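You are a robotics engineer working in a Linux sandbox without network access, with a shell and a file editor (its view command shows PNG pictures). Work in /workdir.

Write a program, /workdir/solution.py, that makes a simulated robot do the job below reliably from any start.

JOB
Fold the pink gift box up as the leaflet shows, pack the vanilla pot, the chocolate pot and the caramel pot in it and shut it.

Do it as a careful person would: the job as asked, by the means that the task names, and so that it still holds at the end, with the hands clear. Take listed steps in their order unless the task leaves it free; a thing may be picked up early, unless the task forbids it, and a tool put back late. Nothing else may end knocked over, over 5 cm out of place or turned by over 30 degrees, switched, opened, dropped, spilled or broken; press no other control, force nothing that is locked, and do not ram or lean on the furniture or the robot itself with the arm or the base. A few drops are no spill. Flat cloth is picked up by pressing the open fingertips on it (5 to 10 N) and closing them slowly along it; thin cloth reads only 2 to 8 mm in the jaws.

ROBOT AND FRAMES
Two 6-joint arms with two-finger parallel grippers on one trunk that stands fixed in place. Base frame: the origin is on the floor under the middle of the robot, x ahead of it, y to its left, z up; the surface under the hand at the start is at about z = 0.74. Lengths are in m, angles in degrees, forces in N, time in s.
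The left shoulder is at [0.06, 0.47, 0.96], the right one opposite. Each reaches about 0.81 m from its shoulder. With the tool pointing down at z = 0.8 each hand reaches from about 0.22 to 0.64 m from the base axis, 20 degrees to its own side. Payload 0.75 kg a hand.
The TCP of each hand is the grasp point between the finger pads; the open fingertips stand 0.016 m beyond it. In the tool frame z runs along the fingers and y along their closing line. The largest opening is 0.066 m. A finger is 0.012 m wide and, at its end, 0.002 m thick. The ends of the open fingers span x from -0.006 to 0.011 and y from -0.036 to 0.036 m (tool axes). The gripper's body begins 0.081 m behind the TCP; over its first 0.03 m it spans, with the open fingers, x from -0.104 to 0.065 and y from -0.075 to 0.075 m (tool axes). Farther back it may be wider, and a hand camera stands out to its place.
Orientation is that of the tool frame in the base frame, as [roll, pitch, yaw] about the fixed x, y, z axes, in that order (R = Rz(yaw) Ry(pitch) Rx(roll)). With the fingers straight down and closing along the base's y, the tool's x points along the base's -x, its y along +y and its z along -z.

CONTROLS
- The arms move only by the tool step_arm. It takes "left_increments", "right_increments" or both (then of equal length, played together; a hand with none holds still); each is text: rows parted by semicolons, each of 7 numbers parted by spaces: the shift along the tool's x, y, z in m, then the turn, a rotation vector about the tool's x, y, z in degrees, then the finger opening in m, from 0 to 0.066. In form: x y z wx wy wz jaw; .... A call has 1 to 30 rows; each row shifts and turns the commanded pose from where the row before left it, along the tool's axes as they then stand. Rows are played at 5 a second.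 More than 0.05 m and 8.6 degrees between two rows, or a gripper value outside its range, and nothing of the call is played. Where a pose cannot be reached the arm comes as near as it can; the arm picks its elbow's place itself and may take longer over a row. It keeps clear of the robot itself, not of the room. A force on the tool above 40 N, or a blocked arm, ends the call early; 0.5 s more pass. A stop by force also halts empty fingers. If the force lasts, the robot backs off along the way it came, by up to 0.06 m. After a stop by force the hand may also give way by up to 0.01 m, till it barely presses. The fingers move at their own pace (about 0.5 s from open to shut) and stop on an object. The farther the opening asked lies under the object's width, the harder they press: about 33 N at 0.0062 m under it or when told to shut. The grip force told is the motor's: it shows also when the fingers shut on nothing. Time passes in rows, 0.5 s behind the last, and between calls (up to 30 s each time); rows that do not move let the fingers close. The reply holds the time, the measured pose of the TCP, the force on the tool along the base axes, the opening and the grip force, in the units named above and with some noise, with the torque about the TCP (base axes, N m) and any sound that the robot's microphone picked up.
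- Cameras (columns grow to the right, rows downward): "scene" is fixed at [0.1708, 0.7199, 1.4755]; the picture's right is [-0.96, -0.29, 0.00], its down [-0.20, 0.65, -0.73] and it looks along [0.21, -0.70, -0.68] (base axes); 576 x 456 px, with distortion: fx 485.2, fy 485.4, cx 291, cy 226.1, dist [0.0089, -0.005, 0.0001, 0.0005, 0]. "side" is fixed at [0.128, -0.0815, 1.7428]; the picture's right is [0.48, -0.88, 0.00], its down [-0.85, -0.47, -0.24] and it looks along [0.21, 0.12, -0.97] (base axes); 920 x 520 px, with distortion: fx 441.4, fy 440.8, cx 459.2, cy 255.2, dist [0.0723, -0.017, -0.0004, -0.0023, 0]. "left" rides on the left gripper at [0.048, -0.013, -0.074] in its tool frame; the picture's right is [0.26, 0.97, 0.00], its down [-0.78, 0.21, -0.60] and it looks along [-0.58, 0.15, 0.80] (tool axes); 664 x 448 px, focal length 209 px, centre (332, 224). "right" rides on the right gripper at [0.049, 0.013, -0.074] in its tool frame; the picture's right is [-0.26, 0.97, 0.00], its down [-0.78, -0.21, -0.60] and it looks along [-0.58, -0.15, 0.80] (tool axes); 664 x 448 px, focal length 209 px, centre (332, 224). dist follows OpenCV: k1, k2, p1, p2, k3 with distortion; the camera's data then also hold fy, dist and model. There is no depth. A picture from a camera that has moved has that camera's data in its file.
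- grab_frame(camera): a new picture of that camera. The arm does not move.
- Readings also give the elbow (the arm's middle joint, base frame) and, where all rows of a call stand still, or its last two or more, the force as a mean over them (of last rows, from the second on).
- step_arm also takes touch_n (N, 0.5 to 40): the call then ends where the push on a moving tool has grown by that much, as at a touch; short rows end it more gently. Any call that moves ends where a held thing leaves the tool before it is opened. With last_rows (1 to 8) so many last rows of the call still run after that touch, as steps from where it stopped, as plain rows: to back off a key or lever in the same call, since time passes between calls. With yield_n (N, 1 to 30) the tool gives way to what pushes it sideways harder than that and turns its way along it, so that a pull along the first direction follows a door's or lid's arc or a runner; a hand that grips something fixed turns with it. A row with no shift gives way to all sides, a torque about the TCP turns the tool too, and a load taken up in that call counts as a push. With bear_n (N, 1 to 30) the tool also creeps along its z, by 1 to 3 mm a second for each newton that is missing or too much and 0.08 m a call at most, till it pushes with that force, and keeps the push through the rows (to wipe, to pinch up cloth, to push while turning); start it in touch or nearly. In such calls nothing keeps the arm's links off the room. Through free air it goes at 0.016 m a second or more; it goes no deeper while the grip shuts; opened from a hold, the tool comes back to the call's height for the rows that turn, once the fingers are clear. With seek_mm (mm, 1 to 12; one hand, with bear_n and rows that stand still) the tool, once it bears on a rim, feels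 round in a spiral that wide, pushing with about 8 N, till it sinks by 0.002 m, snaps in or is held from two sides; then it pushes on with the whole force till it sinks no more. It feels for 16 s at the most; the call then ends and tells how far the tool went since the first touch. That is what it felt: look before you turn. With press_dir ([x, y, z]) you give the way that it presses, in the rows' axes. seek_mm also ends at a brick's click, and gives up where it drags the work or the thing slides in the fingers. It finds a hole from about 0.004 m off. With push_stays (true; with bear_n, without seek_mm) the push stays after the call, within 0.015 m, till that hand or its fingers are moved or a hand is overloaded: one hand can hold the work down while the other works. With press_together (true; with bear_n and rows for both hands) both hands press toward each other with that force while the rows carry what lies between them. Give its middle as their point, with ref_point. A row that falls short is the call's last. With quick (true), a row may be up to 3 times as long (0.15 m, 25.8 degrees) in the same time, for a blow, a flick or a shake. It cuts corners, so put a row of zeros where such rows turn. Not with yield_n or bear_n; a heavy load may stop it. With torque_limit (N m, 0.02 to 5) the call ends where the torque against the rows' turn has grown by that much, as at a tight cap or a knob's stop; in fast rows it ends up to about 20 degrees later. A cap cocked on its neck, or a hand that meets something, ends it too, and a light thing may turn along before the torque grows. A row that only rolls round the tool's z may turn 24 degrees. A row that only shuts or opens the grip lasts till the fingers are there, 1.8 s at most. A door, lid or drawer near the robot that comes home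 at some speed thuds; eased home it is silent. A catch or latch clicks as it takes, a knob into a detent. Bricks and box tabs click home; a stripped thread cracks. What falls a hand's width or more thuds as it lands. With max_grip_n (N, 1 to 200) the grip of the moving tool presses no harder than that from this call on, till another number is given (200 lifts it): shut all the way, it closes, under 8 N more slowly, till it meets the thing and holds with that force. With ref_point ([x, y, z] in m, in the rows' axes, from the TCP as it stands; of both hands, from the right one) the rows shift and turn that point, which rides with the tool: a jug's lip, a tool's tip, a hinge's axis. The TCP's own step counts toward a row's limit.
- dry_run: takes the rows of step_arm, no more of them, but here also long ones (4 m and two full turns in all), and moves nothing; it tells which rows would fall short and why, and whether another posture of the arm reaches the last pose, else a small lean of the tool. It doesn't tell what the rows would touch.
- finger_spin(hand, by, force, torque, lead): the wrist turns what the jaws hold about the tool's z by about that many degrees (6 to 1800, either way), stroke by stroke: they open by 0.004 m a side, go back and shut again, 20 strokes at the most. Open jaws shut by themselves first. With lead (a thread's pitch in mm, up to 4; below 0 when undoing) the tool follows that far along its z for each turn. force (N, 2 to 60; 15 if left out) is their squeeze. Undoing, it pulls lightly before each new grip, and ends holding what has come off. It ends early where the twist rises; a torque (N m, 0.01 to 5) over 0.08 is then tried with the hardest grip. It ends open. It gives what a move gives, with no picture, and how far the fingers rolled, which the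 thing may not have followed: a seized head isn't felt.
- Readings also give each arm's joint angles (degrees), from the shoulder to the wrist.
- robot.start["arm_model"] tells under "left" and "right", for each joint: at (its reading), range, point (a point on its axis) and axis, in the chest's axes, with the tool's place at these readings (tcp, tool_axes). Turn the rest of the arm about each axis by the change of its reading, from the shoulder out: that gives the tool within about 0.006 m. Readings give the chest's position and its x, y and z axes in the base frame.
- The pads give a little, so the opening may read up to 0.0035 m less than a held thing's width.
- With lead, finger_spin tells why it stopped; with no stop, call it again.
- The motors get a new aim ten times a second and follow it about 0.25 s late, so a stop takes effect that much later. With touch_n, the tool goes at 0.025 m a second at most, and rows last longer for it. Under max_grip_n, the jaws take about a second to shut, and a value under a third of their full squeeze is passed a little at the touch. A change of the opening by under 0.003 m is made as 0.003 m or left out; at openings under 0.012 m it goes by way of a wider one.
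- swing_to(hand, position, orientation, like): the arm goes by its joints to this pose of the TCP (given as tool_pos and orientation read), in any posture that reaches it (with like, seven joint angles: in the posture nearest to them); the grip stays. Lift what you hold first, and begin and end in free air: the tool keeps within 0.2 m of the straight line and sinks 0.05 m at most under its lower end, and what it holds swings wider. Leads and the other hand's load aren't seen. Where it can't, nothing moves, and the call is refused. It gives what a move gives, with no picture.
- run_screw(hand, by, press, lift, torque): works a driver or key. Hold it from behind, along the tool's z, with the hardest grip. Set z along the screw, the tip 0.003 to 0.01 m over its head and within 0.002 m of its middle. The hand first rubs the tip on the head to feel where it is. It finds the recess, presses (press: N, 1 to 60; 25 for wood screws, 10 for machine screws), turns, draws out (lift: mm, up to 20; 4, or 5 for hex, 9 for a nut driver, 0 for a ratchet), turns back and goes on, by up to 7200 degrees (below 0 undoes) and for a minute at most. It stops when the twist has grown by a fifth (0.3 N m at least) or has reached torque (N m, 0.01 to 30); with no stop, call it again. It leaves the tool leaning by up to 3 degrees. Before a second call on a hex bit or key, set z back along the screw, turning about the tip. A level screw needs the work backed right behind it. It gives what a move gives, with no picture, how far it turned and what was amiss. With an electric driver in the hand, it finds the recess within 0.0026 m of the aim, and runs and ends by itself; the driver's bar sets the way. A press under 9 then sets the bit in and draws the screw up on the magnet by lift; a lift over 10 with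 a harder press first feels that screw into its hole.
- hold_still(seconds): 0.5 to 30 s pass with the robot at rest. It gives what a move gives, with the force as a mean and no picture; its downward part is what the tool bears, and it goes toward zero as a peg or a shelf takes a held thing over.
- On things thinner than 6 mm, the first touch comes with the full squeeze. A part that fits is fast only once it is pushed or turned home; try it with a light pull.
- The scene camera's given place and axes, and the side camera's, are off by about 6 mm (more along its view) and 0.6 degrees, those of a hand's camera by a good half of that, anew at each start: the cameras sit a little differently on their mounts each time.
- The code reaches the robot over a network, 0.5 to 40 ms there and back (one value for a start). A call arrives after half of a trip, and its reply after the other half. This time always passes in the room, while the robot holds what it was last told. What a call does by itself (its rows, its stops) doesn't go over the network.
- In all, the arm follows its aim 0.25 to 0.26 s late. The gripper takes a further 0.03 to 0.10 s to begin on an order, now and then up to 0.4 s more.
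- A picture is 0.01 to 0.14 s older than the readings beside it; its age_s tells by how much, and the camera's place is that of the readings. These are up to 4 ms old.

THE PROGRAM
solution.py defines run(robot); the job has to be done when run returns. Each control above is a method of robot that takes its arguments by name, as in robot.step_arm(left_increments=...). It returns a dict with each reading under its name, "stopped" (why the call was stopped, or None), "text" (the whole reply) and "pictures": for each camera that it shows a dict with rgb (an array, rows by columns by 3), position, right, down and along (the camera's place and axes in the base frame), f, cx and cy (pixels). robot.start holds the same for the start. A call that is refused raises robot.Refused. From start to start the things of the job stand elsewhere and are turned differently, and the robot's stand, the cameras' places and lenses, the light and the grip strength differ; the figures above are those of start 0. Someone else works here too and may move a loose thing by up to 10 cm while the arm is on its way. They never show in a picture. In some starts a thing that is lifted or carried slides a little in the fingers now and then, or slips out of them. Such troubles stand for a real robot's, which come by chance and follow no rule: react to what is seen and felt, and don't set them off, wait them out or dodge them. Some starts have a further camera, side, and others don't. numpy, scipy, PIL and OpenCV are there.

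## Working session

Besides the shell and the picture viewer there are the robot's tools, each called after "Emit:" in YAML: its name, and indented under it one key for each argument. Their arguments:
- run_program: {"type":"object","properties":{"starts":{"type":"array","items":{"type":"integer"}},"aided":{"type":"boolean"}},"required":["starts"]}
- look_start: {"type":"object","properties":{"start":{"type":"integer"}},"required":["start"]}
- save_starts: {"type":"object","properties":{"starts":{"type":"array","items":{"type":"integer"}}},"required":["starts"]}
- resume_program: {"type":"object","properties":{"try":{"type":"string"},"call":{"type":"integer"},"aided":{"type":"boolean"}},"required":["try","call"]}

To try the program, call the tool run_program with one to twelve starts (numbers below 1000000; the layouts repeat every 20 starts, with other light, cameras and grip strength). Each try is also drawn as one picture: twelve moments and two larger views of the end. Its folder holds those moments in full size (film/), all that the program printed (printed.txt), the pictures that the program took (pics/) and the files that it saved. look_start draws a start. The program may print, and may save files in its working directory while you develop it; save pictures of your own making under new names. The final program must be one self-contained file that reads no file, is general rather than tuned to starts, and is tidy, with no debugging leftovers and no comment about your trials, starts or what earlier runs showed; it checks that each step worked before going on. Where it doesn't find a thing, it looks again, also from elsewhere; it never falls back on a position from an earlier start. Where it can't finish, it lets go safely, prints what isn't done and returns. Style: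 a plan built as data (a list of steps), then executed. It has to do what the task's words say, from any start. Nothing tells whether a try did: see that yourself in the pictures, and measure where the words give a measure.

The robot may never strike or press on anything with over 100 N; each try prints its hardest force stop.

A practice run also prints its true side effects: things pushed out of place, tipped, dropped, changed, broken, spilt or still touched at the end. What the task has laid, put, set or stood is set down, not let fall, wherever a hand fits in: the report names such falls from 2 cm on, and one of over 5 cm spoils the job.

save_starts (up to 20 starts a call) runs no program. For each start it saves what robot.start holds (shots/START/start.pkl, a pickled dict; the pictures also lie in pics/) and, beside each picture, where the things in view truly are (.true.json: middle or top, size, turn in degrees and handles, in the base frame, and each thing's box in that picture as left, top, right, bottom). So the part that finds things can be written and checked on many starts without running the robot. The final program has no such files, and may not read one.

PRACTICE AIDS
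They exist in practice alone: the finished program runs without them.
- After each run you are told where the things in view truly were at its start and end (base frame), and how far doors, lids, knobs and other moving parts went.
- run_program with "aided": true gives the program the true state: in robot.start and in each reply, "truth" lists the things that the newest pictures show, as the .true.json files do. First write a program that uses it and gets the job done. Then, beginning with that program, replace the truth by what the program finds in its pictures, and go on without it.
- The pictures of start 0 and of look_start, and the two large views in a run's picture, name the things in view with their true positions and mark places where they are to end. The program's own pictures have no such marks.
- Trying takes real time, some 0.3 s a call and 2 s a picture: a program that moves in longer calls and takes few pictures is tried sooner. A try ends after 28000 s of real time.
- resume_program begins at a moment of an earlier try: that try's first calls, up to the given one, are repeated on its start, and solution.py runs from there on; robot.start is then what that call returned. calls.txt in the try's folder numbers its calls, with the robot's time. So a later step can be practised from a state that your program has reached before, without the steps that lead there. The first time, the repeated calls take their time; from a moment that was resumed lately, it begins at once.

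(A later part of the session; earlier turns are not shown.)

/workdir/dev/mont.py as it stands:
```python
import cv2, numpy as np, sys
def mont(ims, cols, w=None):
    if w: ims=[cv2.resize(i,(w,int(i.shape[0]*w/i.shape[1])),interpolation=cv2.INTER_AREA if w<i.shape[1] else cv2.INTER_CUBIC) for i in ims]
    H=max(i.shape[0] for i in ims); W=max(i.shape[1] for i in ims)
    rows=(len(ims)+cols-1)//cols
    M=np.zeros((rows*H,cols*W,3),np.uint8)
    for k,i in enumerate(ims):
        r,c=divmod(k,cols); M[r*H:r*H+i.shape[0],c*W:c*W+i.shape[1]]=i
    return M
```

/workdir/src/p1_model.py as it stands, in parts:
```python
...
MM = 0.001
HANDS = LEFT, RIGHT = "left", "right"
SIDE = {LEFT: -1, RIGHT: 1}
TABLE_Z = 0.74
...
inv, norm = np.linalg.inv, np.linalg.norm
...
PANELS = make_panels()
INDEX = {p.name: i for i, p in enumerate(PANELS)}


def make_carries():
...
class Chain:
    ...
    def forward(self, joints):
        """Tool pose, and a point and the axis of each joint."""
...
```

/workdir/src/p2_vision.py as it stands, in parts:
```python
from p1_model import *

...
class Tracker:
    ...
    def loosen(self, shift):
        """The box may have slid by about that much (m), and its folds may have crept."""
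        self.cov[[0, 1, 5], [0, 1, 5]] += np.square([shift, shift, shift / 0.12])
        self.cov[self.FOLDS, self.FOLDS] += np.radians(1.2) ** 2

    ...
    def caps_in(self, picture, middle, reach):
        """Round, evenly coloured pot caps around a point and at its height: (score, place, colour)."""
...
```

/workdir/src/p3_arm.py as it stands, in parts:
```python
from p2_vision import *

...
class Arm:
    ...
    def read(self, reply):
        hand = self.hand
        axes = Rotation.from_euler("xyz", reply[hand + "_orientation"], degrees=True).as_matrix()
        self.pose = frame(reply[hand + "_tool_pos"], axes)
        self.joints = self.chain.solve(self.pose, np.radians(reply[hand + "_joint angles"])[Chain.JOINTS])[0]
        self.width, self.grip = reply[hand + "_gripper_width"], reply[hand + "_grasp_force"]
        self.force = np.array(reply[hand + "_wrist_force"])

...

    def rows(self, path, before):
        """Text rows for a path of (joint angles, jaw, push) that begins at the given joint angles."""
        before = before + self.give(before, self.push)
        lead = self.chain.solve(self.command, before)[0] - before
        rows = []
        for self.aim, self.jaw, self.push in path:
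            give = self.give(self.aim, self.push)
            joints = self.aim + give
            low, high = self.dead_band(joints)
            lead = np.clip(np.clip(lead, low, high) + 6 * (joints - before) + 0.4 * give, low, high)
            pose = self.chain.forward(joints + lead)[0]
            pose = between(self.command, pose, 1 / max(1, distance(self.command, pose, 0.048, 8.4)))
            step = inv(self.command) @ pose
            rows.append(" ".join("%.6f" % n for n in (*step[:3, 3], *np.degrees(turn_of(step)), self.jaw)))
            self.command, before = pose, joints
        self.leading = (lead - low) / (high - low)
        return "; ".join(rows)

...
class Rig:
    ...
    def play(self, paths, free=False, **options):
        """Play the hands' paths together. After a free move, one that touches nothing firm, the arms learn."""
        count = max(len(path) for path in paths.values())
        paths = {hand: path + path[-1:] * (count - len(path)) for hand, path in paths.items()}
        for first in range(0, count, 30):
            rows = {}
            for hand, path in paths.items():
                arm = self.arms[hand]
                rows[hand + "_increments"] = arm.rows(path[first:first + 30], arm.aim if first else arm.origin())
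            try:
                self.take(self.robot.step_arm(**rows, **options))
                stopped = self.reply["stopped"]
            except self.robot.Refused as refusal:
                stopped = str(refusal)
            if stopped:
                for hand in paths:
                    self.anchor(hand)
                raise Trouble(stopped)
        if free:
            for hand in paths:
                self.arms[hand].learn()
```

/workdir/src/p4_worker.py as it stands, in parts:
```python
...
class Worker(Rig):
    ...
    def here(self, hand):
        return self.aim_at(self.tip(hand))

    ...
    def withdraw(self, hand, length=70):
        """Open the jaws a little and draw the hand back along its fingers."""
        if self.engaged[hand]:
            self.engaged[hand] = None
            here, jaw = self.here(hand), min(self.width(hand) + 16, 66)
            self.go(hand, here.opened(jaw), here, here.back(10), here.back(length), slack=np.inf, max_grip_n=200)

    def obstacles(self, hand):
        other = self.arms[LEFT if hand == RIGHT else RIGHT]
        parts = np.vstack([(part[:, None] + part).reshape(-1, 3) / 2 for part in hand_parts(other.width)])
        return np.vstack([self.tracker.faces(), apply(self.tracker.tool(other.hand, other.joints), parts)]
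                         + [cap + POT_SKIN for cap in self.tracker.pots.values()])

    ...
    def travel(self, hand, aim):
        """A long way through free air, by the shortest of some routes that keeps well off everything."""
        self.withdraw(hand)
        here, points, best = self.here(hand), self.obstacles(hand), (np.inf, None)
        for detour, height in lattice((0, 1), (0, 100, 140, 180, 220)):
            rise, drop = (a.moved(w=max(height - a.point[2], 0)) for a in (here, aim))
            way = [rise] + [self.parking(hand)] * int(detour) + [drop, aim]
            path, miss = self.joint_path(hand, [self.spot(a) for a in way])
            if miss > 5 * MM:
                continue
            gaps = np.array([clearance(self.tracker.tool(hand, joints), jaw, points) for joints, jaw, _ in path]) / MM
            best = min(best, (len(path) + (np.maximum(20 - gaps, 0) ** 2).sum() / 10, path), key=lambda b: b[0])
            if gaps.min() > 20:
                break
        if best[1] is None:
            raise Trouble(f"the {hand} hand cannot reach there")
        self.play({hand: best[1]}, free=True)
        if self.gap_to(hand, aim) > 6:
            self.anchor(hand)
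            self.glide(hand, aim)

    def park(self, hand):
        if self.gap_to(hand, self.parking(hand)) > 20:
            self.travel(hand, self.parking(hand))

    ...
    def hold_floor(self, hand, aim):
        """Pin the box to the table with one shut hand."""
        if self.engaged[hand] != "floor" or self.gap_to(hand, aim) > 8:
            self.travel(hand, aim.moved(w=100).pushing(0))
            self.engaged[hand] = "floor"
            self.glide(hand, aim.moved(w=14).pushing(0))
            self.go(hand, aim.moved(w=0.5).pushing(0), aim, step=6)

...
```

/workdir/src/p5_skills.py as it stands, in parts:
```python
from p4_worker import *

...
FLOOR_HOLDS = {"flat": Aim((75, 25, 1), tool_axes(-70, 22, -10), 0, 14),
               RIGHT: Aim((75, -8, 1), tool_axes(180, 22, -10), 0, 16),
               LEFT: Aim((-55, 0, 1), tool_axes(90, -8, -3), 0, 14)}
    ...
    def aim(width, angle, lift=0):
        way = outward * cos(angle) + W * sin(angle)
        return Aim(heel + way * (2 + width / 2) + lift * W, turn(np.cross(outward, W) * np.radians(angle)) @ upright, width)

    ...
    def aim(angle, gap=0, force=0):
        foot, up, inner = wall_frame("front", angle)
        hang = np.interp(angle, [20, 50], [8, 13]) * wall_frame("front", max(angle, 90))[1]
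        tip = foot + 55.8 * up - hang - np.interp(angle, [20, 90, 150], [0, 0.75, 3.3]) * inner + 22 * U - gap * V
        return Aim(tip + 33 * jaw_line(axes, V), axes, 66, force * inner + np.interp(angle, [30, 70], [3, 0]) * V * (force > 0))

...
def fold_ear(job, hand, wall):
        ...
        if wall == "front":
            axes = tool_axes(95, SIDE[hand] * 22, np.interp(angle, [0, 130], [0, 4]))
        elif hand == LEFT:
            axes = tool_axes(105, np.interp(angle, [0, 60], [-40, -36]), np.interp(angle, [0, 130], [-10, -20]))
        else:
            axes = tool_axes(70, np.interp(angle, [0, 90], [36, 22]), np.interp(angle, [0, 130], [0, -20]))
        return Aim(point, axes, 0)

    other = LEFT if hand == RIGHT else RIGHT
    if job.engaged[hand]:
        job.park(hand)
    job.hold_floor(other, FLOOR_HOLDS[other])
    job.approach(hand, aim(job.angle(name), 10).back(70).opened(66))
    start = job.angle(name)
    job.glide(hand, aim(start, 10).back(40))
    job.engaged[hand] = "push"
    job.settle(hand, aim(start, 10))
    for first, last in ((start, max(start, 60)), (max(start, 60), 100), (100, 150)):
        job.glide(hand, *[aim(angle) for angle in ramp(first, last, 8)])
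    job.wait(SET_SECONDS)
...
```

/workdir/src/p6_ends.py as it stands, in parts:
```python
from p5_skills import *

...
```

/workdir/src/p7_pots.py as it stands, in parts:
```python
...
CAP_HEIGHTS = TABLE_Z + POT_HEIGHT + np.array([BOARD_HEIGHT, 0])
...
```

```bash
cd /workdir; cat src/p7_pots.py src/p8_lid.py src/p9_plan.py dev/lab.py
```

```text
from p6_ends import *


# ---------------------------------------------------------------- the pots

POTS = ("vanilla", "chocolate", "caramel")
CAP_HEIGHTS = TABLE_Z + POT_HEIGHT + np.array([BOARD_HEIGHT, 0])


def caps_outside(job, picture, middle, reach):
    """Pot caps on the board or the table, best first; what only looks round on the card is left out."""
    tracker, caps = job.tracker, []
    eye, poses = tracker.eye(picture)[:3, 3], tracker.poses()
    found = [cap for z in CAP_HEIGHTS for cap in tracker.caps_in(picture, np.r_[middle[:2], z], reach)]
    for score, place, colour in sorted(found, key=lambda cap: -cap[0]):
        on_card = np.isfinite(ray_hits(poses, eye, place[None])).any()
        if score > 0.55 and not on_card and all(norm(place - other) > 35 * MM for _, other, _ in caps):
            caps.append((score, place, colour))
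    return caps


def find_pots(job):
    """Find the three pots and tell them apart by their caps: vanilla is palest, chocolate darkest."""
    for shift in (None, (0, 0, 70), (-30, 70, 40), (60, 20, 70), (-60, 0, 100)):
        if shift:
            job.travel(RIGHT, job.parking(RIGHT).moved(*shift))
        caps = caps_outside(job, job.look(RIGHT), np.array([0.4, -0.17]), 0.2)[:3]
        if len(caps) == 3:
            caps.sort(key=lambda cap: cap[2][0] - cap[2][1])
            job.tracker.pots = {name: cap[1] for name, cap in zip(("chocolate", "caramel", "vanilla"), caps)}
            return
    raise Trouble("not all three pots are in sight")


def sight_pot(job, name):
    """Look at a loose pot again. The others keep the caps that are still at their places; it gets the nearest left."""
    pots = job.tracker.pots
    places = [place for _, place, _ in caps_outside(job, job.look(RIGHT), pots[name], 0.13)]
    missing = []
    for pot in [name] + [other for other in POTS if other != name and other not in job.packed]:
        near = [i for i, place in enumerate(places) if norm(place - pots[pot]) < 20 * MM]
        if near:
            pots[pot] = places.pop(near[0])
        else:
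            missing.append(pot)
    for pot in list(missing):
        if places:
            pots[pot] = places.pop(int(np.argmin([norm(place - pots[pot]) for place in places])))
            missing.remove(pot)
    return name not in missing


def cap_near(job, picture, place, reach):
    """The best cap close to a place, at about its height; None if there is none."""
    found = [cap for rise in (-9, -6, -3, 0, 3, 6) for cap in job.tracker.caps_in(picture, place + rise * MM * W, reach)]
    best = max(found, key=lambda cap: cap[0], default=None)
    return best[1] if best and best[0] > 0.55 else None


def pot_aim(cap, axes):
    return Aim(cap - 9 * W + 8 * axes[:, 2], axes)


def best_grasp(job, name, lean):
    """The grasp, turned about the pot's axis, that the arm reaches and that leaves most room for the fingers."""
    tracker, chain = job.tracker, job.chains[RIGHT]
    cap = job.aim_at(frame(tracker.pots[name])).point
    points = np.vstack([tracker.faces()] + [place + POT_SKIN for pot, place in tracker.pots.items() if pot != name])

    def cost(spin):
        tool = job.spot(pot_aim(cap, turn(np.radians(spin) * W) @ tool_axes(90, lean))).pose @ inv(TIP)
        hover = frame(45 * MM * W) @ tool
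        joints, miss = job.joints_for(RIGHT, hover @ TIP, chain.posture(hover))
        room = min(clearance(pose, 66 * MM, points) for pose in (tool, hover)) / MM
        return abs(spin) / 20 - min(room, 12) + 5 * miss / MM + max(20 - np.degrees(joints[4]), 0) / 2

    return pot_aim(cap, turn(np.radians(min(range(-90, 91, 15), key=cost)) * W) @ tool_axes(90, lean))


def pick_pot(job, name, lean):
    """Hover over the pot till two looks agree on its place, then grip and lift it."""
    pots, height = job.tracker.pots, 70
    for _ in range(8):
        job.travel(RIGHT, best_grasp(job, name, lean).moved(w=height).opened(66))
        before = pots[name]
        if not sight_pot(job, name):
            height = min(height + 50, 170)
        elif height == 35 and norm((pots[name] - before)[:2]) < 3 * MM:
            break
        else:
            height = 35
    else:
        raise Trouble(f"the {name} pot is not in sight")
    grasp = pot_aim(job.aim_at(frame(pots[name])).point, job.here(RIGHT).axes)
    job.engaged[RIGHT] = "pot"
    job.glide(RIGHT, grasp.moved(w=25))
    job.settle(RIGHT, grasp, step=10)
    if job.gap_to(RIGHT, grasp) > 4:
        raise Trouble(f"the fingers don't get down beside the {name} pot")
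    job.go(RIGHT, *[grasp.opened(jaw) for jaw in (58, 30, 30, 30, 30, 30)], max_grip_n=25)
    if not 44 < job.width(RIGHT) < 52:
        raise Trouble(f"the {name} pot is not between the fingers")
    job.go(RIGHT, grasp.moved(w=8), grasp.moved(w=72), step=12)
    return grasp.moved(w=72)


def pack_pot(job, name, u, lean):
    """Carry a pot in over the right end wall and set it down on the floor."""
    pots = job.tracker.pots
    job.park(LEFT)
    lifted = pick_pot(job, name, lean)
    axes, goal = tool_axes(90, lean), np.array([u, 1, (CARD + POT_HEIGHT) / MM])
    above = pot_aim(goal, axes).moved(w=75)
    job.glide(RIGHT, Aim((max(lifted.point[0], 190), above.point[1], above.point[2]), axes), above)
    pots[name] = job.spot(Aim(job.here(RIGHT).point + goal - pot_aim(goal, axes).point, axes)).pose[:3, 3]
    cap = cap_near(job, job.look(RIGHT), pots[name], 8 * MM)
    if job.width(RIGHT) < 44:
        raise Trouble(f"the {name} pot has left the fingers")
    held = job.here(RIGHT).point - job.aim_at(frame(pots[name] if cap is None else cap)).point
    down = Aim(goal + held, axes)
    job.settle(RIGHT, down.moved(w=50))
    job.glide(RIGHT, down.moved(w=10))
    job.go(RIGHT, down, down.moved(w=-2).pushing(3), step=3)
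    job.go(RIGHT, *[job.here(RIGHT).opened(56)] * 4)
    job.go(RIGHT, down.moved(w=30), down.moved(w=85), step=12)
    job.engaged[RIGHT] = None
    pots[name] = job.spot(Aim(goal, axes)).pose[:3, 3]
    cap = cap_near(job, job.look(RIGHT), pots[name], 12 * MM)
    if cap is None:
        raise Trouble(f"the {name} pot is not seen standing in the box")
    pots[name] = cap
    job.packed.append(name)
from p7_pots import *


# ---------------------------------------------------------------- the lid

def lid_frame(angle):
    """The lid's hinge, the way along the lid from it, and its inner side."""
    return np.array([0, 51, 56.55]), W * cos(angle) - V * sin(angle), -W * sin(angle) - V * cos(angle)


def wing_frame(hand, lid, angle):
    """A point on a wing's hinge, the way out along the wing, and its outer side."""
    foot, along, inner = lid_frame(lid)
    out = SIDE[hand] * U
    return foot + 97.5 * out + 67 * along, out * cos(angle) + inner * sin(angle), out * sin(angle) - inner * cos(angle)


def fold_wings(job):
    """Pinch both wings and fold first one, then the other well past square."""
    def aim(hand, lid, angle):
        point, out, _ = wing_frame(hand, lid, angle)
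        return Aim(point + 29 * out, axes_from(cos(35) * lid_frame(lid)[1] + sin(35) * out, out), 0)

    def present(hand):
        return aim(hand, job.angle("lid"), job.angle(hand + " wing"))

    for hand in HANDS:
        job.approach(hand, present(hand).back(60).opened(66))
    job.engaged = dict.fromkeys(HANDS, "pinch")
    for length in (30, 0, 0):
        job.both({hand: [present(hand).back(length).opened(40)] for hand in HANDS}, free=True)
    job.pinch(HANDS, present)
    state = job.angle("lid"), job.angle("left wing"), job.angle("right wing")
    for goal in ((-17, 55, 55), (-12, 115, 55), (-12, 55, 55), (-12, 55, 115), (-17, 68, 68)):
        job.both({hand: [aim(hand, angles[0], angles[1 + i]) for angles in ramp(state, goal, 5)]
                  for i, hand in enumerate(HANDS)})
        state = goal
        if max(goal) > 90:
            job.wait(6)
    job.both({hand: [aim(hand, -17, 68).opened(jaw).back(length) for jaw, length in ((10, 0), (30, 0), (30, 60), (66, 70))]
              for hand in HANDS})
    job.engaged = dict.fromkeys(HANDS)
    job.look(*HANDS, folds={"lid": -24, "left wing": 68, "right wing": 68})


def fold_tuck(job):
    """Pinch the tuck flap and fold it well past square, leaning the lid back to keep within the wrist's range."""
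    def aim(lid, angle):
        foot, along, _ = lid_frame(lid)
        out = lid_frame(lid + angle)[1]
        return Aim(foot + 99.2 * along - 50 * U + 39 * out, axes_from(out - U, U), 0)

    job.park(RIGHT)
    job.approach(LEFT, aim(job.angle("lid"), job.angle("tuck")).back(60).opened(66))
    lid, start = job.angle("lid"), job.angle("tuck")
    job.engaged[LEFT] = "pinch"
    job.settle(LEFT, aim(lid, start).back(30).opened(40), aim(lid, start).opened(40))
    job.pinch([LEFT], lambda _: aim(lid, start))
    job.go(LEFT, *[aim(np.interp(angle, [0, 45, 112], [lid, lid - 10, -70]), angle) for angle in ramp(start, 112, 5)])
    job.wait(6)
    job.go(LEFT, *[aim(*both) for both in ramp((-70, 112), (-33, 65), 5)])
    job.withdraw(LEFT, 55)
    job.tracker.loosen(3 * MM)
    job.inspect(LEFT, lid=-33, tuck=64)


def behind_lid(lid, twist):
    """The left hand with one fingertip behind the lid; with less twist the other one comes in on the wing."""
    foot, along, inner = lid_frame(lid)
    axes = tool_axes(90 - twist, -35, 6)
    return Aim(foot + 60 * along - 2.5 * inner - 82 * U - 21 * jaw_line(axes, V), axes, 42)


def enter_wings(job, end=50):
    """Swing the lid forward with both wings pressed in, till they are inside the end walls. The left hand stays."""
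    def on_wing(lid, angle, gap=0):
        point, out, outer = wing_frame(RIGHT, lid, angle)
        return Aim(point + 34 * out + (3 + gap) * outer, tool_axes(0, 36, 8), 0)

    job.park(RIGHT)
    upright = behind_lid(0, 65)
    job.approach(LEFT, upright.moved(-50, 110, 45).opened(66))
    job.glide(LEFT, upright.moved(0, 110, -6))
    job.engaged[LEFT] = "lid"
    job.glide(LEFT, upright.moved(0, 30, -6), behind_lid(5, 65), step=8)
    job.tracker.expect("lid", 0, 5)
    job.approach(RIGHT, on_wing(5, 68, 20).back(50).opened(66))
    job.engaged[RIGHT] = "push"
    job.glide(RIGHT, on_wing(5, 68, 10))
    state = 5, 65, 60
    for goal in ((8, 25, 100), (20, 25, 100), (35, 25, 100), (end, 42, 85)):
        states = ramp(state, goal, 4)
        job.both({LEFT: [behind_lid(lid, twist) for lid, twist, _ in states],
                  RIGHT: [on_wing(lid, wing) for lid, _, wing in states]}, free=True)
        state = goal
    job.go(RIGHT, on_wing(end, 85, 20), on_wing(end, 85, 40).moved(w=70).opened(66))
    job.engaged[RIGHT] = None
    job.look(RIGHT, "scene", folds={"lid": end - 6, "left wing": 88, "right wing": 88})


def enter_tuck(job, end=72):
    """Squeeze lid and tuck flap together between the fingertips, and lower them till the flap is inside the front wall."""
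    def aim(lid, angle):
        foot, along, inner = lid_frame(lid)
        _, out, under = lid_frame(lid + angle)
        corner = foot + 99.2 * along + 22 * U
        on_lid, on_flap = corner - 36 * along - 0.75 * inner, corner + 27 * out - 0.75 * under
        return Aim((on_lid + on_flap) / 2, axes_from(cos(10) * np.cross(U, unit(on_lid - on_flap)) + sin(10) * U, U),
                   norm(on_lid - on_flap))

    def by_lid_finger(lid, jaw):
        foot, along, inner = lid_frame(lid)
        axes = tool_axes(90, 10, np.interp(lid, [69, 90], [-22, -12]))
        return Aim(foot + 22 * U + 63 * along - 0.75 * inner - jaw / 2 * jaw_line(axes, V), axes, jaw)

    if job.engaged[LEFT] != "lid":
        enter_wings(job)
    job.approach(RIGHT, aim(50, job.angle("tuck")).back(60).opened(66))
    start = job.angle("tuck")
    job.glide(RIGHT, aim(50, start).back(15).opened(66))
    job.engaged[RIGHT] = "lid"
    job.glide(RIGHT, aim(50, start).opened(66), aim(50, start))
    job.park(LEFT)
    state = 50, start
    for goal in ((50, 85), (50, 102), (50, 119), (56, 119), (64, 117), (end, 113), (end, 113)):
        job.glide(RIGHT, *[aim(*both) for both in ramp(state, goal, 4)])
        state = goal
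    job.glide(RIGHT, by_lid_finger(end, 50), by_lid_finger(end, 66))
    job.glide(RIGHT, *[by_lid_finger(lid, 66) for lid in ramp(end, 82, 3)])
    job.inspect(RIGHT, lid=78, tuck=99)


def press_lid(job):
    """Press the lid's front edge down flush with the walls."""
    aim = Aim(np.array([15, -36, 58]), tool_axes(90, 10, -3), 0)
    job.travel(RIGHT, aim.moved(w=50))
    job.engaged[RIGHT] = "push"
    job.go(RIGHT, aim.moved(w=12), aim.moved(w=2).pushing(1), step=4)
    job.go(RIGHT, aim.pushing(3), *[aim.moved(w=-1).pushing(5)] * 10, step=2)
    job.withdraw(RIGHT, 80)
    for hand in HANDS:
        job.park(hand)
    job.wait(SET_SECONDS)
    job.look(*HANDS, "scene", folds={"lid": 90, "tuck": 90})
from p8_lid import *


# ---------------------------------------------------------------- the plan

# least: the angles that these folds must be seen to keep before the step counts as done.
Step = namedtuple("Step", "text action arguments least tries", defaults=((), {}, 3))

PLAN = [
    Step("find the blank", find_blank),
    Step("find the pots", find_pots),
    Step("slide the blank between the hands", drag_blank),
    Step("start the front wall", pry, ("front", (-40, -106.8), -V, 38, 12), {"front": 11}, 8),
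    Step("raise the front wall", fold_front, (), {"front": 72}),
    Step("start the left wing", pry, ("left wing", (-146.8, 169), -U, 28, 6), {"left wing": 11}, 8),
    Step("start the left end", pry, ("left inner", (-221, 22), -U, 42, 6), {"left inner": 14}, 8),
    Step("start the right end", pry, ("right inner", (221, -22), U, 42, 6), {"right inner": 14}, 8),
    Step("lift the back wall", raise_back, (), {"back": 30}),
    Step("raise the back wall", crease_back, (), {"back": 64}),
    *[Step(f"fold in the {hand} {wall} ear", fold_ear, (hand, wall), {f"{hand} {wall} ear": 72})
      for hand in HANDS for wall in ("back", "front")],
    Step("stand the front wall upright", stand_wall, ("front",), {"front": 81}),
    Step("raise the right end wall", raise_end, (RIGHT,), {"right outer": 28}),
    Step("lock the right end wall", lock_end, (RIGHT,), {"right outer": 85}),
    Step("raise the left end wall", raise_end, (LEFT,), {"left outer": 28}),
    Step("lock the left end wall", lock_end, (LEFT,), {"left outer": 85}),
    Step("slide the box to the pots", slide_to_pots),
    Step("pack the vanilla pot", pack_pot, ("vanilla", -51, 28)),
    Step("pack the chocolate pot", pack_pot, ("chocolate", 3, 18)),
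    Step("pack the caramel pot", pack_pot, ("caramel", 57, 8)),
    Step("fold the lid's wings", fold_wings, (), {"left wing": 52, "right wing": 52}),
    Step("fold the tuck flap", fold_tuck, (), {"tuck": 48}),
    Step("put the wings inside the end walls", enter_wings, (), {"lid": 33, "left wing": 80, "right wing": 80}),
    Step("put the tuck flap inside the front wall", enter_tuck, (), {"lid": 66, "tuck": 88}),
    Step("press the lid shut", press_lid, (), {"lid": 87}),
]


def let_go(job):
    """Take both hands off the box, whatever they were doing."""
    for hand in HANDS:
        for action in (job.withdraw, job.park):
            try:
                action(hand)
            except Trouble as trouble:
                print(f"  while letting go: {trouble}")


def carry_out(job, step):
    """Try a step till it is seen to have worked; False if it never is."""
    for _ in range(step.tries):
        try:
            step.action(job, *step.arguments)
        except Trouble as trouble:
            print(f"  {step.text}: {trouble}")
            let_go(job)
            job.tracker.loosen(5 * MM)
            job.look(*HANDS, "scene", folds={name: job.angle(name) for name in step.least})
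            continue
        short = [name for name, least in step.least.items() if job.angle(name) < least]
        if not short:
            return True
        print(f"  {step.text}: not folded far enough: {', '.join(short)}")
    return False


def run(robot):
    job = Worker(robot)
    for number, step in enumerate(PLAN):
        if not carry_out(job, step):
            let_go(job)
            print("Not done:", "; ".join(left.text for left in PLAN[number:]))
            return
        print("Done:", step.text)
"""Debug harness: logs estimate against truth, marks step boundaries, resumes. The program itself never sees the truth."""
import sys,pickle,glob,time,traceback,os
sys.path.insert(0,'/workdir/src')
import p9_plan as P
from p9_plan import *
np.set_printoptions(suppress=True,linewidth=220,precision=1)
def tname(n): return n.replace('pink gift box ','').replace(' flap','').replace('wall top','top').replace('lid wing','wing').replace(' wall','')
def short(n): return {'front':'F','back':'B','lid':'L','tuck':'T'}.get(n) or ''.join(w[0] for w in n.split())
def overlay(tr,p):
    im=np.clip((p.rgb[...,::-1]/255.)**.8*255,0,255).astype(np.uint8).copy()
    if p.clear is None: p.clear=tr.clear_view(p)
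    e=cv2.Canny((p.clear*255).astype(np.uint8),50,100)>0; im[e]=(0,160,255)
    point,pixel,across,panel,on=tr.rims_in_view(p)
    for q,o in zip(pixel,on): cv2.circle(im,tuple(int(round(a*16)) for a in q),12,(255,255,0) if o else (0,255,0),-1,cv2.LINE_AA,4)
    return cv2.rotate(im,cv2.ROTATE_180) if p.camera in HANDS else im
class Spy:
    def __init__(s,robot): s.r=robot; s.start=robot.start; s.Refused=robot.Refused; s.n=0; s.th={}; s.shown={}; s.seen=[]; s.note(robot.start)
    def note(s,r):
        if 'truth' in r: s.seen=[]
        for t in r.get('truth',[]): n=tname(t['name']); s.th[n]=t; s.seen.append(n)
    def __getattr__(s,k):
        f=getattr(s.r,k)
        def g(**kw):
            try: r=f(**kw)
            except s.Refused as e: s.n+=1; say(s.n,'REFUSED',k,str(e)[:150]); raise
            s.n+=1; s.note(r)
            extra=[l for l in r['text'].split('\n') if not l.startswith(('clock','left','right','chest','stops so'))]
            if extra and k!='grab_frame': say(s.n,'TEXT',[e[:130] for e in extra])
            return r
        return g
    def news(s):
        out=[]; b=s.th.get('pink gift box')
        if b:
            v=np.r_[np.array(b['centre'])*1000,b['yaw'],b['tilt']]
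            if np.abs(v-s.shown.get('box',0)).max()>1.5: s.shown['box']=v; out.append('box %d,%d,%d %d t%d'%tuple(v.round()))
        for n in sorted(s.th):
            t=s.th[n]
            if 'now' in t and abs(t['now']-s.shown.get(n,0))>1.5: s.shown[n]=t['now']; out.append('%s=%.0f'%(short(n),t['now']))
            if n.endswith(' pot'):
                v=np.r_[np.array(t['centre'])*1000,t['tilt']]
                if np.abs(v-s.shown.get(n,0)).max()>2.5: s.shown[n]=v; out.append(n[:3]+' %d,%d,%d t%d'%tuple(v.round()))
        return ' '.join(out)
OUT=[None]
def say(*a): print(*a,file=OUT[0])
def caller():
    for f in traceback.extract_stack()[::-1]:
        if any(k in f.filename for k in('p5_','p6_','p7_','p8_','p9_')): return '%s:%d'%(f.name,f.lineno)
    return ''
class Lab(Worker):
    def play(s,paths,free=False,**kw):
        try: Worker.play(s,paths,free,**kw)
        finally:
            D=s.tracker.desk(); txt=[]
            for h in paths:
                a=s.arms[h]; g=inv(D)@s.tracker.tool(h,paths[h][-1][0])@TIP; t=inv(D)@s.tip(h); Q=np.degrees([p[0] for p in paths[h]])
                txt.append(h[0]+' %.0f,%.0f,%.0f'%tuple(g[:3,3]/MM)+' e%.1f,%.1f,%.1f'%tuple((t-g)[:3,3]/MM)+' j%.1f/%.0f'%(a.width/MM,a.grip)+(' F%.0f,%.0f,%.0f'%tuple(D[:3,:3].T@a.force) if a.push.any() else '')+(' q5=%.0f'%Q[:,4].min() if Q[:,4].min()<12 else '')+(' q3=%.0f'%Q[:,2].min() if Q[:,2].min()<27 else ''))
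            say(s.robot.n,caller(),*txt,'|',s.robot.news())
    def straight_path(s,*a,**k):
        path,miss=Worker.straight_path(s,*a,**k)
        if miss>.001: say('MISS %.1f'%(miss/MM),caller())
        return path,miss
    def picture(s,c):
        p=Worker.picture(s,c); p.n=s.robot.n; s.fresh.append(p); return p
    def look(s,*cams,folds=None):
        s.fresh=[]; pre=pickle.dumps(s.tracker); r=Worker.look(s,*cams,folds=folds); s.report(pre,folds); return r
    def report(s,pre=None,folds=None):
        tr=s.tracker; th=s.robot.th; txt=[]
        for p in s.fresh: cv2.imwrite('ov_%03d_%s.jpg'%(p.n,p.camera),overlay(tr,p)); txt.append('%s %d/%d'%(p.camera[0],p.matches.sum(),len(p.matches)))
        if pre: pickle.dump((pre,folds,[(p.camera,cv2.imencode('.png',p.rgb)[1],{k:getattr(p,k) for k in('joints','jaws','told','focal','centre','lens')}) for p in s.fresh],{n:th[n] for n in s.robot.seen}),open('look_%03d.pkl'%s.robot.n,'wb'))
        if 'pink gift box' in th:
            b=th['pink gift box']; txt.append('err %.0f,%.0f,%.1f'%(*((tr.x[:2]-b['centre'][:2])/MM),np.degrees(tr.x[5])-b['yaw']))
            txt+=['%s %.0f%s(%.0f)'%(short(n),tr.angle(n),'!!' if abs(tr.angle(n)-th[n]['now'])>7 else '',th[n]['now']) for n in INDEX if n in th and n!='floor' and (n in (folds or ()) or (n in s.robot.seen and abs(tr.angle(n)-th[n]['now'])>4))]
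        else: txt+=['box %.0f,%.0f,%.0f'%(*(tr.x[:2]/MM),np.degrees(tr.x[5]))]+['%s %.0f'%(short(n),tr.angle(n)) for n in folds or ()]
        say(s.robot.n,'look',caller(),*txt,'|',s.robot.news()); s.fresh=[]
def main(robot,resume=None,last=None,first=None,extra=None):
    OUT[0]=open('out.txt','w',buffering=1); spy=Spy(robot); states={}; Lab.fresh=[]; P.print=lambda *a:(say('>>',*a),print(*a))
    if resume:
        states=pickle.load(open(glob.glob(f'/workdir/runs/{resume[0]}*/states.pkl')[0],'rb')); st,th,k=pickle.loads(states[resume[1]])
        job=Lab.__new__(Lab); job.__dict__.update(st); job.robot=spy; job.reply=robot.start; spy.n=resume[1]; spy.th={**th,**spy.th}; states={c:v for c,v in states.items() if c<=resume[1]}
    else: job=Lab(spy); k=0
    if first is not None: k=first
    if extra: return extra(job)
    for i in range(k,len(PLAN) if last is None else last+1):
        step=PLAN[i]; states[spy.n]=pickle.dumps(({a:v for a,v in job.__dict__.items() if a not in('robot','reply','fresh')},spy.th,i)); pickle.dump(states,open('states.pkl','wb'))
        say('== STEP',i,step.text,'@',spy.n,time.strftime('%M:%S'))
        try: ok=carry_out(job,step)
        except Exception: say(traceback.format_exc()); return
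        if job.fresh: job.report()
        if step.action in(find_pots,pack_pot): say('pots',*[n[:3]+' %.0f,%.0f,%.0f'%tuple((p-spy.th[n+' pot']['centre'])/MM-(0,0,21.5)) for n,p in job.tracker.pots.items() if n+' pot' in spy.th])
        if not ok: say('== FAILED',i,step.text); let_go(job); return
    states[spy.n]=pickle.dumps(({a:v for a,v in job.__dict__.items() if a not in('robot','reply','fresh')},spy.th,i+1)); pickle.dump(states,open('states.pkl','wb'))
    say('== END @',spy.n,time.strftime('%M:%S'))
```

```bash
cd /workdir; ls runs | tail -5; grep -n "== " runs/089_start6/out.txt; sed -n '/== STEP 7/,/== STEP 9/p' runs/089_start6/out.txt | cut -c1-200; cat dev/show.py
```

```text
085_start6
086_start6
087_start6
088_start6
089_start6
1:== STEP 0 find the blank @ 2 22:16
3:== STEP 1 find the pots @ 5 22:21
6:== STEP 2 slide the blank between the hands @ 6 22:27
19:== STEP 3 start the front wall @ 22 23:11
34:== STEP 4 raise the front wall @ 38 24:50
44:== STEP 5 start the left wing @ 50 26:09
77:== STEP 6 start the left end @ 86 30:11
89:== STEP 7 start the right end @ 99 31:21
103:== STEP 8 lift the back wall @ 114 32:18
133:== STEP 9 raise the back wall @ 153 34:28
147:== END @ 168 36:33
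== STEP 7 start the right end @ 99 31:21
100 pry:64 r 103,14,66 e1.0,0.3,-2.4 j16.0/0 | box 352,172,741 -93 t0
101 pry:64 r 326,-25,180 e0.5,-0.8,-0.8 j65.6/0 | 
102 pry:66 l 190,-22,49 e-1.7,-4.1,-1.3 j64.3/0 | 
103 look pry:66 l 154/179 err -6,2,0.6 rfe -4(-9) | 
104 pry:67 l 190,-22,8 e-2.9,-1.7,-0.7 j64.3/0 | 
105 pry:67 l 190,-22,8 e-0.5,0.0,-0.9 j64.3/0 | 
106 pry:67 l 190,-22,8 e-0.5,0.0,-0.9 j64.3/0 | 
107 pry:69 l 190,-22,-1 e1.0,0.1,1.1 j64.3/0 F9,5,30 | rt=2
109 pry:75 l 188,-22,8 e0.4,-0.4,0.6 j60.5/6 F10,7,13 | ri=10 rt=8
110 pry:75 l 178,-22,20 e2.6,-0.8,1.7 j56.4/5 F2,-1,24 | box 354,173,741 -94 t0 ri=46 rt=4
111 pry:75 l 178,-22,20 e2.4,-0.9,1.5 j56.4/4 F1,-1,25 | ri=48 rt=2
112 pry:79 l 190,-22,70 e0.5,-3.0,-0.6 j63.9/0 | box 355,178,741 -94 t0 ri=24
114 look pry:82 l 199/236 s 315/316 err -8,1,0.3 rt -5(1) ri 32!!(24) | 
== STEP 8 lift the back wall @ 114 32:18
116 raise_back:131 r 75,-8,101 e207.7,19.3,68.7 j0.0/22 | 
118 raise_back:131 r 75,-8,101 e205.9,19.9,69.6 j0.0/22 | 
119 raise_back:131 r 75,-8,15 e202.3,3.7,158.4 j0.0/22 | 
121 raise_back:131 r 75,-8,1 e200.1,4.8,175.3 j0.0/22 F4,-2,-4 | 
122 raise_back:133 l -150,166,65 e343.9,-179.8,4.3 j63.9/0 | 
123 REFUSED swing_to it found no way there; nothing moved
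125 raise_back:133 l -150,166,65 e344.1,-180.1,4.2 j59.8/0 | 
126 look raise_back:133 l 174/201 err -8,1,0.3 rt -5(1) ri 32!!(24) | 
127 TEXT ['the left wrist leant on something, up to 4 N', 'stopped in row 9 (left hand): the force on the tool passed its limit at 45 N (the readings are from after the stop); the commanded']
128 raise_back:133 l -150,166,65 e325.5,-131.5,-55.9 j59.8/0 | box 374,177,742 -95 t1 ri=8 ro=-2 rt=-5
>>   lift the back wall: stopped in row 9 (left hand): the force on the tool passed its limit at 45 N (the readings are from after the stop); the commanded pose is now the measured one
129 let_go:44 l -208,-51,160 e3.4,0.5,3.1 j66.0/0 | ri=17 ro=0 rt=-1
131 let_go:44 r 284,-5,247 e-3.7,-74.0,233.0 j16.0/0 | 
132 let_go:44 r 331,-16,180 e-48.4,-61.4,301.3 j16.0/0 | 
134 let_go:44 r 331,-16,180 e0.4,-0.7,-2.4 j66.0/0 | 
137 look carry_out:58 l 227/232 r 74/103 s 349/365 err -9,2,0.2 B -1(-0) rt -7(-1) ri 31!!(17) | 
138 raise_back:131 r 75,-8,101 e-0.1,-0.3,0.5 j0.0/21 | 
139 raise_back:131 r 75,-8,15 e1.7,-0.7,-2.6 j0.0/22 | 
140 raise_back:131 r 75,-8,1 e-0.3,0.8,0.3 j0.0/21 F-2,1,23 | 
142 raise_back:133 l -150,166,65 e-2.3,3.1,-0.9 j59.8/0 | 
143 look raise_back:133 l 222/262 err -7,2,0.2 rt -7(-1) ri 30!!(17) | 
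144 raise_back:134 l -142,166,30 e3.0,-1.0,1.4 j59.8/0 | 
145 raise_back:134 l -142,166,30 e-0.9,1.2,0.4 j59.8/0 | 
146 raise_back:134 l -142,166,30 e-0.3,0.6,-0.3 j59.8/0 | 
147 raise_back:136 l -62,166,30 e-15.8,1.3,-4.7 j60.5/2 | B=2 lw=36 T=-3
148 raise_back:137 l -72,22,115 e-0.7,-1.4,-0.7 j59.8/0 | B=91 lw=21 L=7 T=-0
150 raise_back:139 l -131,103,110 e-1.2,0.2,-0.6 j59.8/0 | B=47
151 raise_back:141 l -195,101,140 e-0.3,-0.3,-4.0 j66.0/0 | 
153 look raise_back:141 l 194/206 s 289/291 err -7,1,0.3 B 46(47) rt -8(-1) ri 30!!(17) | 
== STEP 9 raise the back wall @ 153 34:28
import sys,glob,cv2,numpy as np,os
sys.path.insert(0,'/workdir/dev')
from mont import mont
# usage: show.py [run|last] cols width idx...
a=sys.argv[1:]; run=sorted(glob.glob('/workdir/runs/*'))[-1] if a[0]=='last' else '/workdir/runs/'+a[0]
fs=sorted(f for f in glob.glob(run+'/pics/*.png') if not os.path.basename(f).startswith('000'))
if len(a)>3:
    if a[3].isalpha(): fs=[f for f in fs if a[3] in f]; a=a[:3]+a[4:]
if len(a)>3: fs=[fs[int(i)] for i in a[3:]]
ims=[]
for f in fs:
    i=cv2.imread(f)
    if 'left' in f or 'right' in f: i=cv2.rotate(i,cv2.ROTATE_180)
    i=np.clip((i/255.)**.8*255,0,255).astype(np.uint8)
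    cv2.putText(i,os.path.basename(f)[:-4],(5,20),0,.6,(0,255,0),2); ims.append(i)
cv2.imwrite('/workdir/dev/t.png',mont(ims,int(a[1]),int(a[2]))); print(run,len(fs))
```

```bash
cd /workdir; sed -n '113,124p' runs/089_start6/calls.txt | cut -c1-420; ls runs/089_start6 | head -30; nproc; ps aux --sort=-%cpu | head -5
```

```text
113 256.0 s grab_frame
114 256.1 s grab_frame
115 261.4 s step_arm
116 262.6 s step_arm
117 263.3 s swing_to
118 264.2 s step_arm
119 265.3 s step_arm
120 266.2 s step_arm
121 267.2 s step_arm
122 269.7 s step_arm
123 271.2 s step_arm
124 271.9 s step_arm
calls.txt
film
film.png
look_006.pkl
look_009.pkl
look_012.pkl
look_019.pkl
look_022.pkl
look_027.pkl
look_038.pkl
look_040.pkl
look_050.pkl
look_052.pkl
look_061.pkl
look_063.pkl
look_073.pkl
look_075.pkl
look_086.pkl
look_088.pkl
look_099.pkl
look_103.pkl
look_114.pkl
look_126.pkl
look_137.pkl
look_143.pkl
look_153.pkl
look_155.pkl
look_168.pkl
out.txt
ov_003_left.jpg
2
USER       PID %CPU %MEM    VSZ   RSS TTY      STAT START   TIME COMMAND
root      9650  0.2  0.0      0     0 ?        I    01:21   0:02 [kdamond.0]
root         1  0.1  0.2  62904 12068 ?        S<Ll Dec25   0:40 /process_api --firecracker-init --addr 0.0.0.0:2024 --max-ws-buffer-size 32768 --block-local-connections --log-vsock-port 5002 --control-vsock-port 5001 --listen-vsock-port 2024 --tcp-readiness-only --auth-required
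root      9672  0.0  0.0      0     0 ?        I    01:36   0:00 [kworker/1:2-virtio_vsock]
```

```bash
cd /workdir; python3 - <<'E'
import re
def sub(f,a,b,n=1):
    s=open(f).read(); assert a in s,(f,a); open(f,'w').write(s.replace(a,b,n))
sub('src/p1_model.py','SIDE = {LEFT: -1, RIGHT: 1}','SIDE, OTHER = {LEFT: -1, RIGHT: 1}, {LEFT: RIGHT, RIGHT: LEFT}')
sub('src/p2_vision.py','''        self.cov[self.FOLDS, self.FOLDS] += np.radians(1.2) ** 2''','''        creep = np.where(np.abs(self.x[self.FOLDS]) > np.radians(8), 1.5, 0.6) * BROAD
        self.cov[self.FOLDS, self.FOLDS] += np.radians(creep) ** 2''')
sub('src/p1_model.py','''INDEX = {p.name: i for i, p in enumerate(PANELS)}
''','''INDEX = {p.name: i for i, p in enumerate(PANELS)}
BROAD = np.array([not p.name.endswith("top") for p in PANELS[1:]])
''')
sub('src/p3_arm.py','''                stopped = self.reply["stopped"]
''','''                stopped = self.reply["stopped"] or next((f"the {hand} arm is held up" for hand in paths
                                                         if self.arms[hand].astray() > 45 * MM), None)
''')
sub('src/p3_arm.py','''    def rows(self, path, before):''','''    def astray(self):
        return norm((self.chain.forward(self.aim)[0] - self.pose)[:3, 3])

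    def rows(self, path, before):''')
sub('src/p4_worker.py','''        other = self.arms[LEFT if hand == RIGHT else RIGHT]''','''        other = self.arms[OTHER[hand]]''')
sub('src/p4_worker.py','''        self.withdraw(hand)
        here, points, best''','''        self.withdraw(hand)
        other = OTHER[hand]
        if not self.engaged[other] and SIDE[hand] * (aim.point - self.here(other).point)[0] < 110:
            self.park(other)
        here, points, best''')
sub('src/p5_skills.py','''    other = LEFT if hand == RIGHT else RIGHT
    if job.engaged[hand]:
        job.park(hand)
    job.hold_floor(other, FLOOR_HOLDS[other])''','''    if job.engaged[hand]:
        job.park(hand)
    job.hold_floor(OTHER[hand], FLOOR_HOLDS[OTHER[hand]])''')
sub('src/p7_pots.py','''    found = [cap for z in CAP_HEIGHTS for cap in tracker.caps_in(picture, np.r_[middle[:2], z], reach)]
    for score, place, colour in sorted(found, key=lambda cap: -cap[0]):''','''    found = [cap for z in CAP_HEIGHTS for cap in tracker.caps_in(picture, np.r_[middle[:2], z], reach)]
    for score, place, colour in sorted(found, key=lambda cap: -cap[0] - 0.15 * (cap[1][2] == CAP_HEIGHTS[0])):''')
E
cat > dev/sub.py <<'E'
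def sub(f,a,b,n=1):
    f='/workdir/src/'+{'1':'p1_model','2':'p2_vision','3':'p3_arm','4':'p4_worker','5':'p5_skills','6':'p6_ends','7':'p7_pots','8':'p8_lid','9':'p9_plan'}[str(f)]+'.py' if len(str(f))==1 else f
    s=open(f).read(); assert s.count(a)>=1,(f,a); assert n!=1 or s.count(a)==1,('many',f,a); open(f,'w').write(s.replace(a,b))
E
cat solution.py; (nohup top -b -d 20 -n 100 -w 150 -c | grep -E "^top|python|%Cpu" > /tmp/top.log 2>&1 &)
```

```text
import sys; sys.path.insert(0,'/workdir/dev')
import lab
def run(robot): lab.main(robot,last=9)
```

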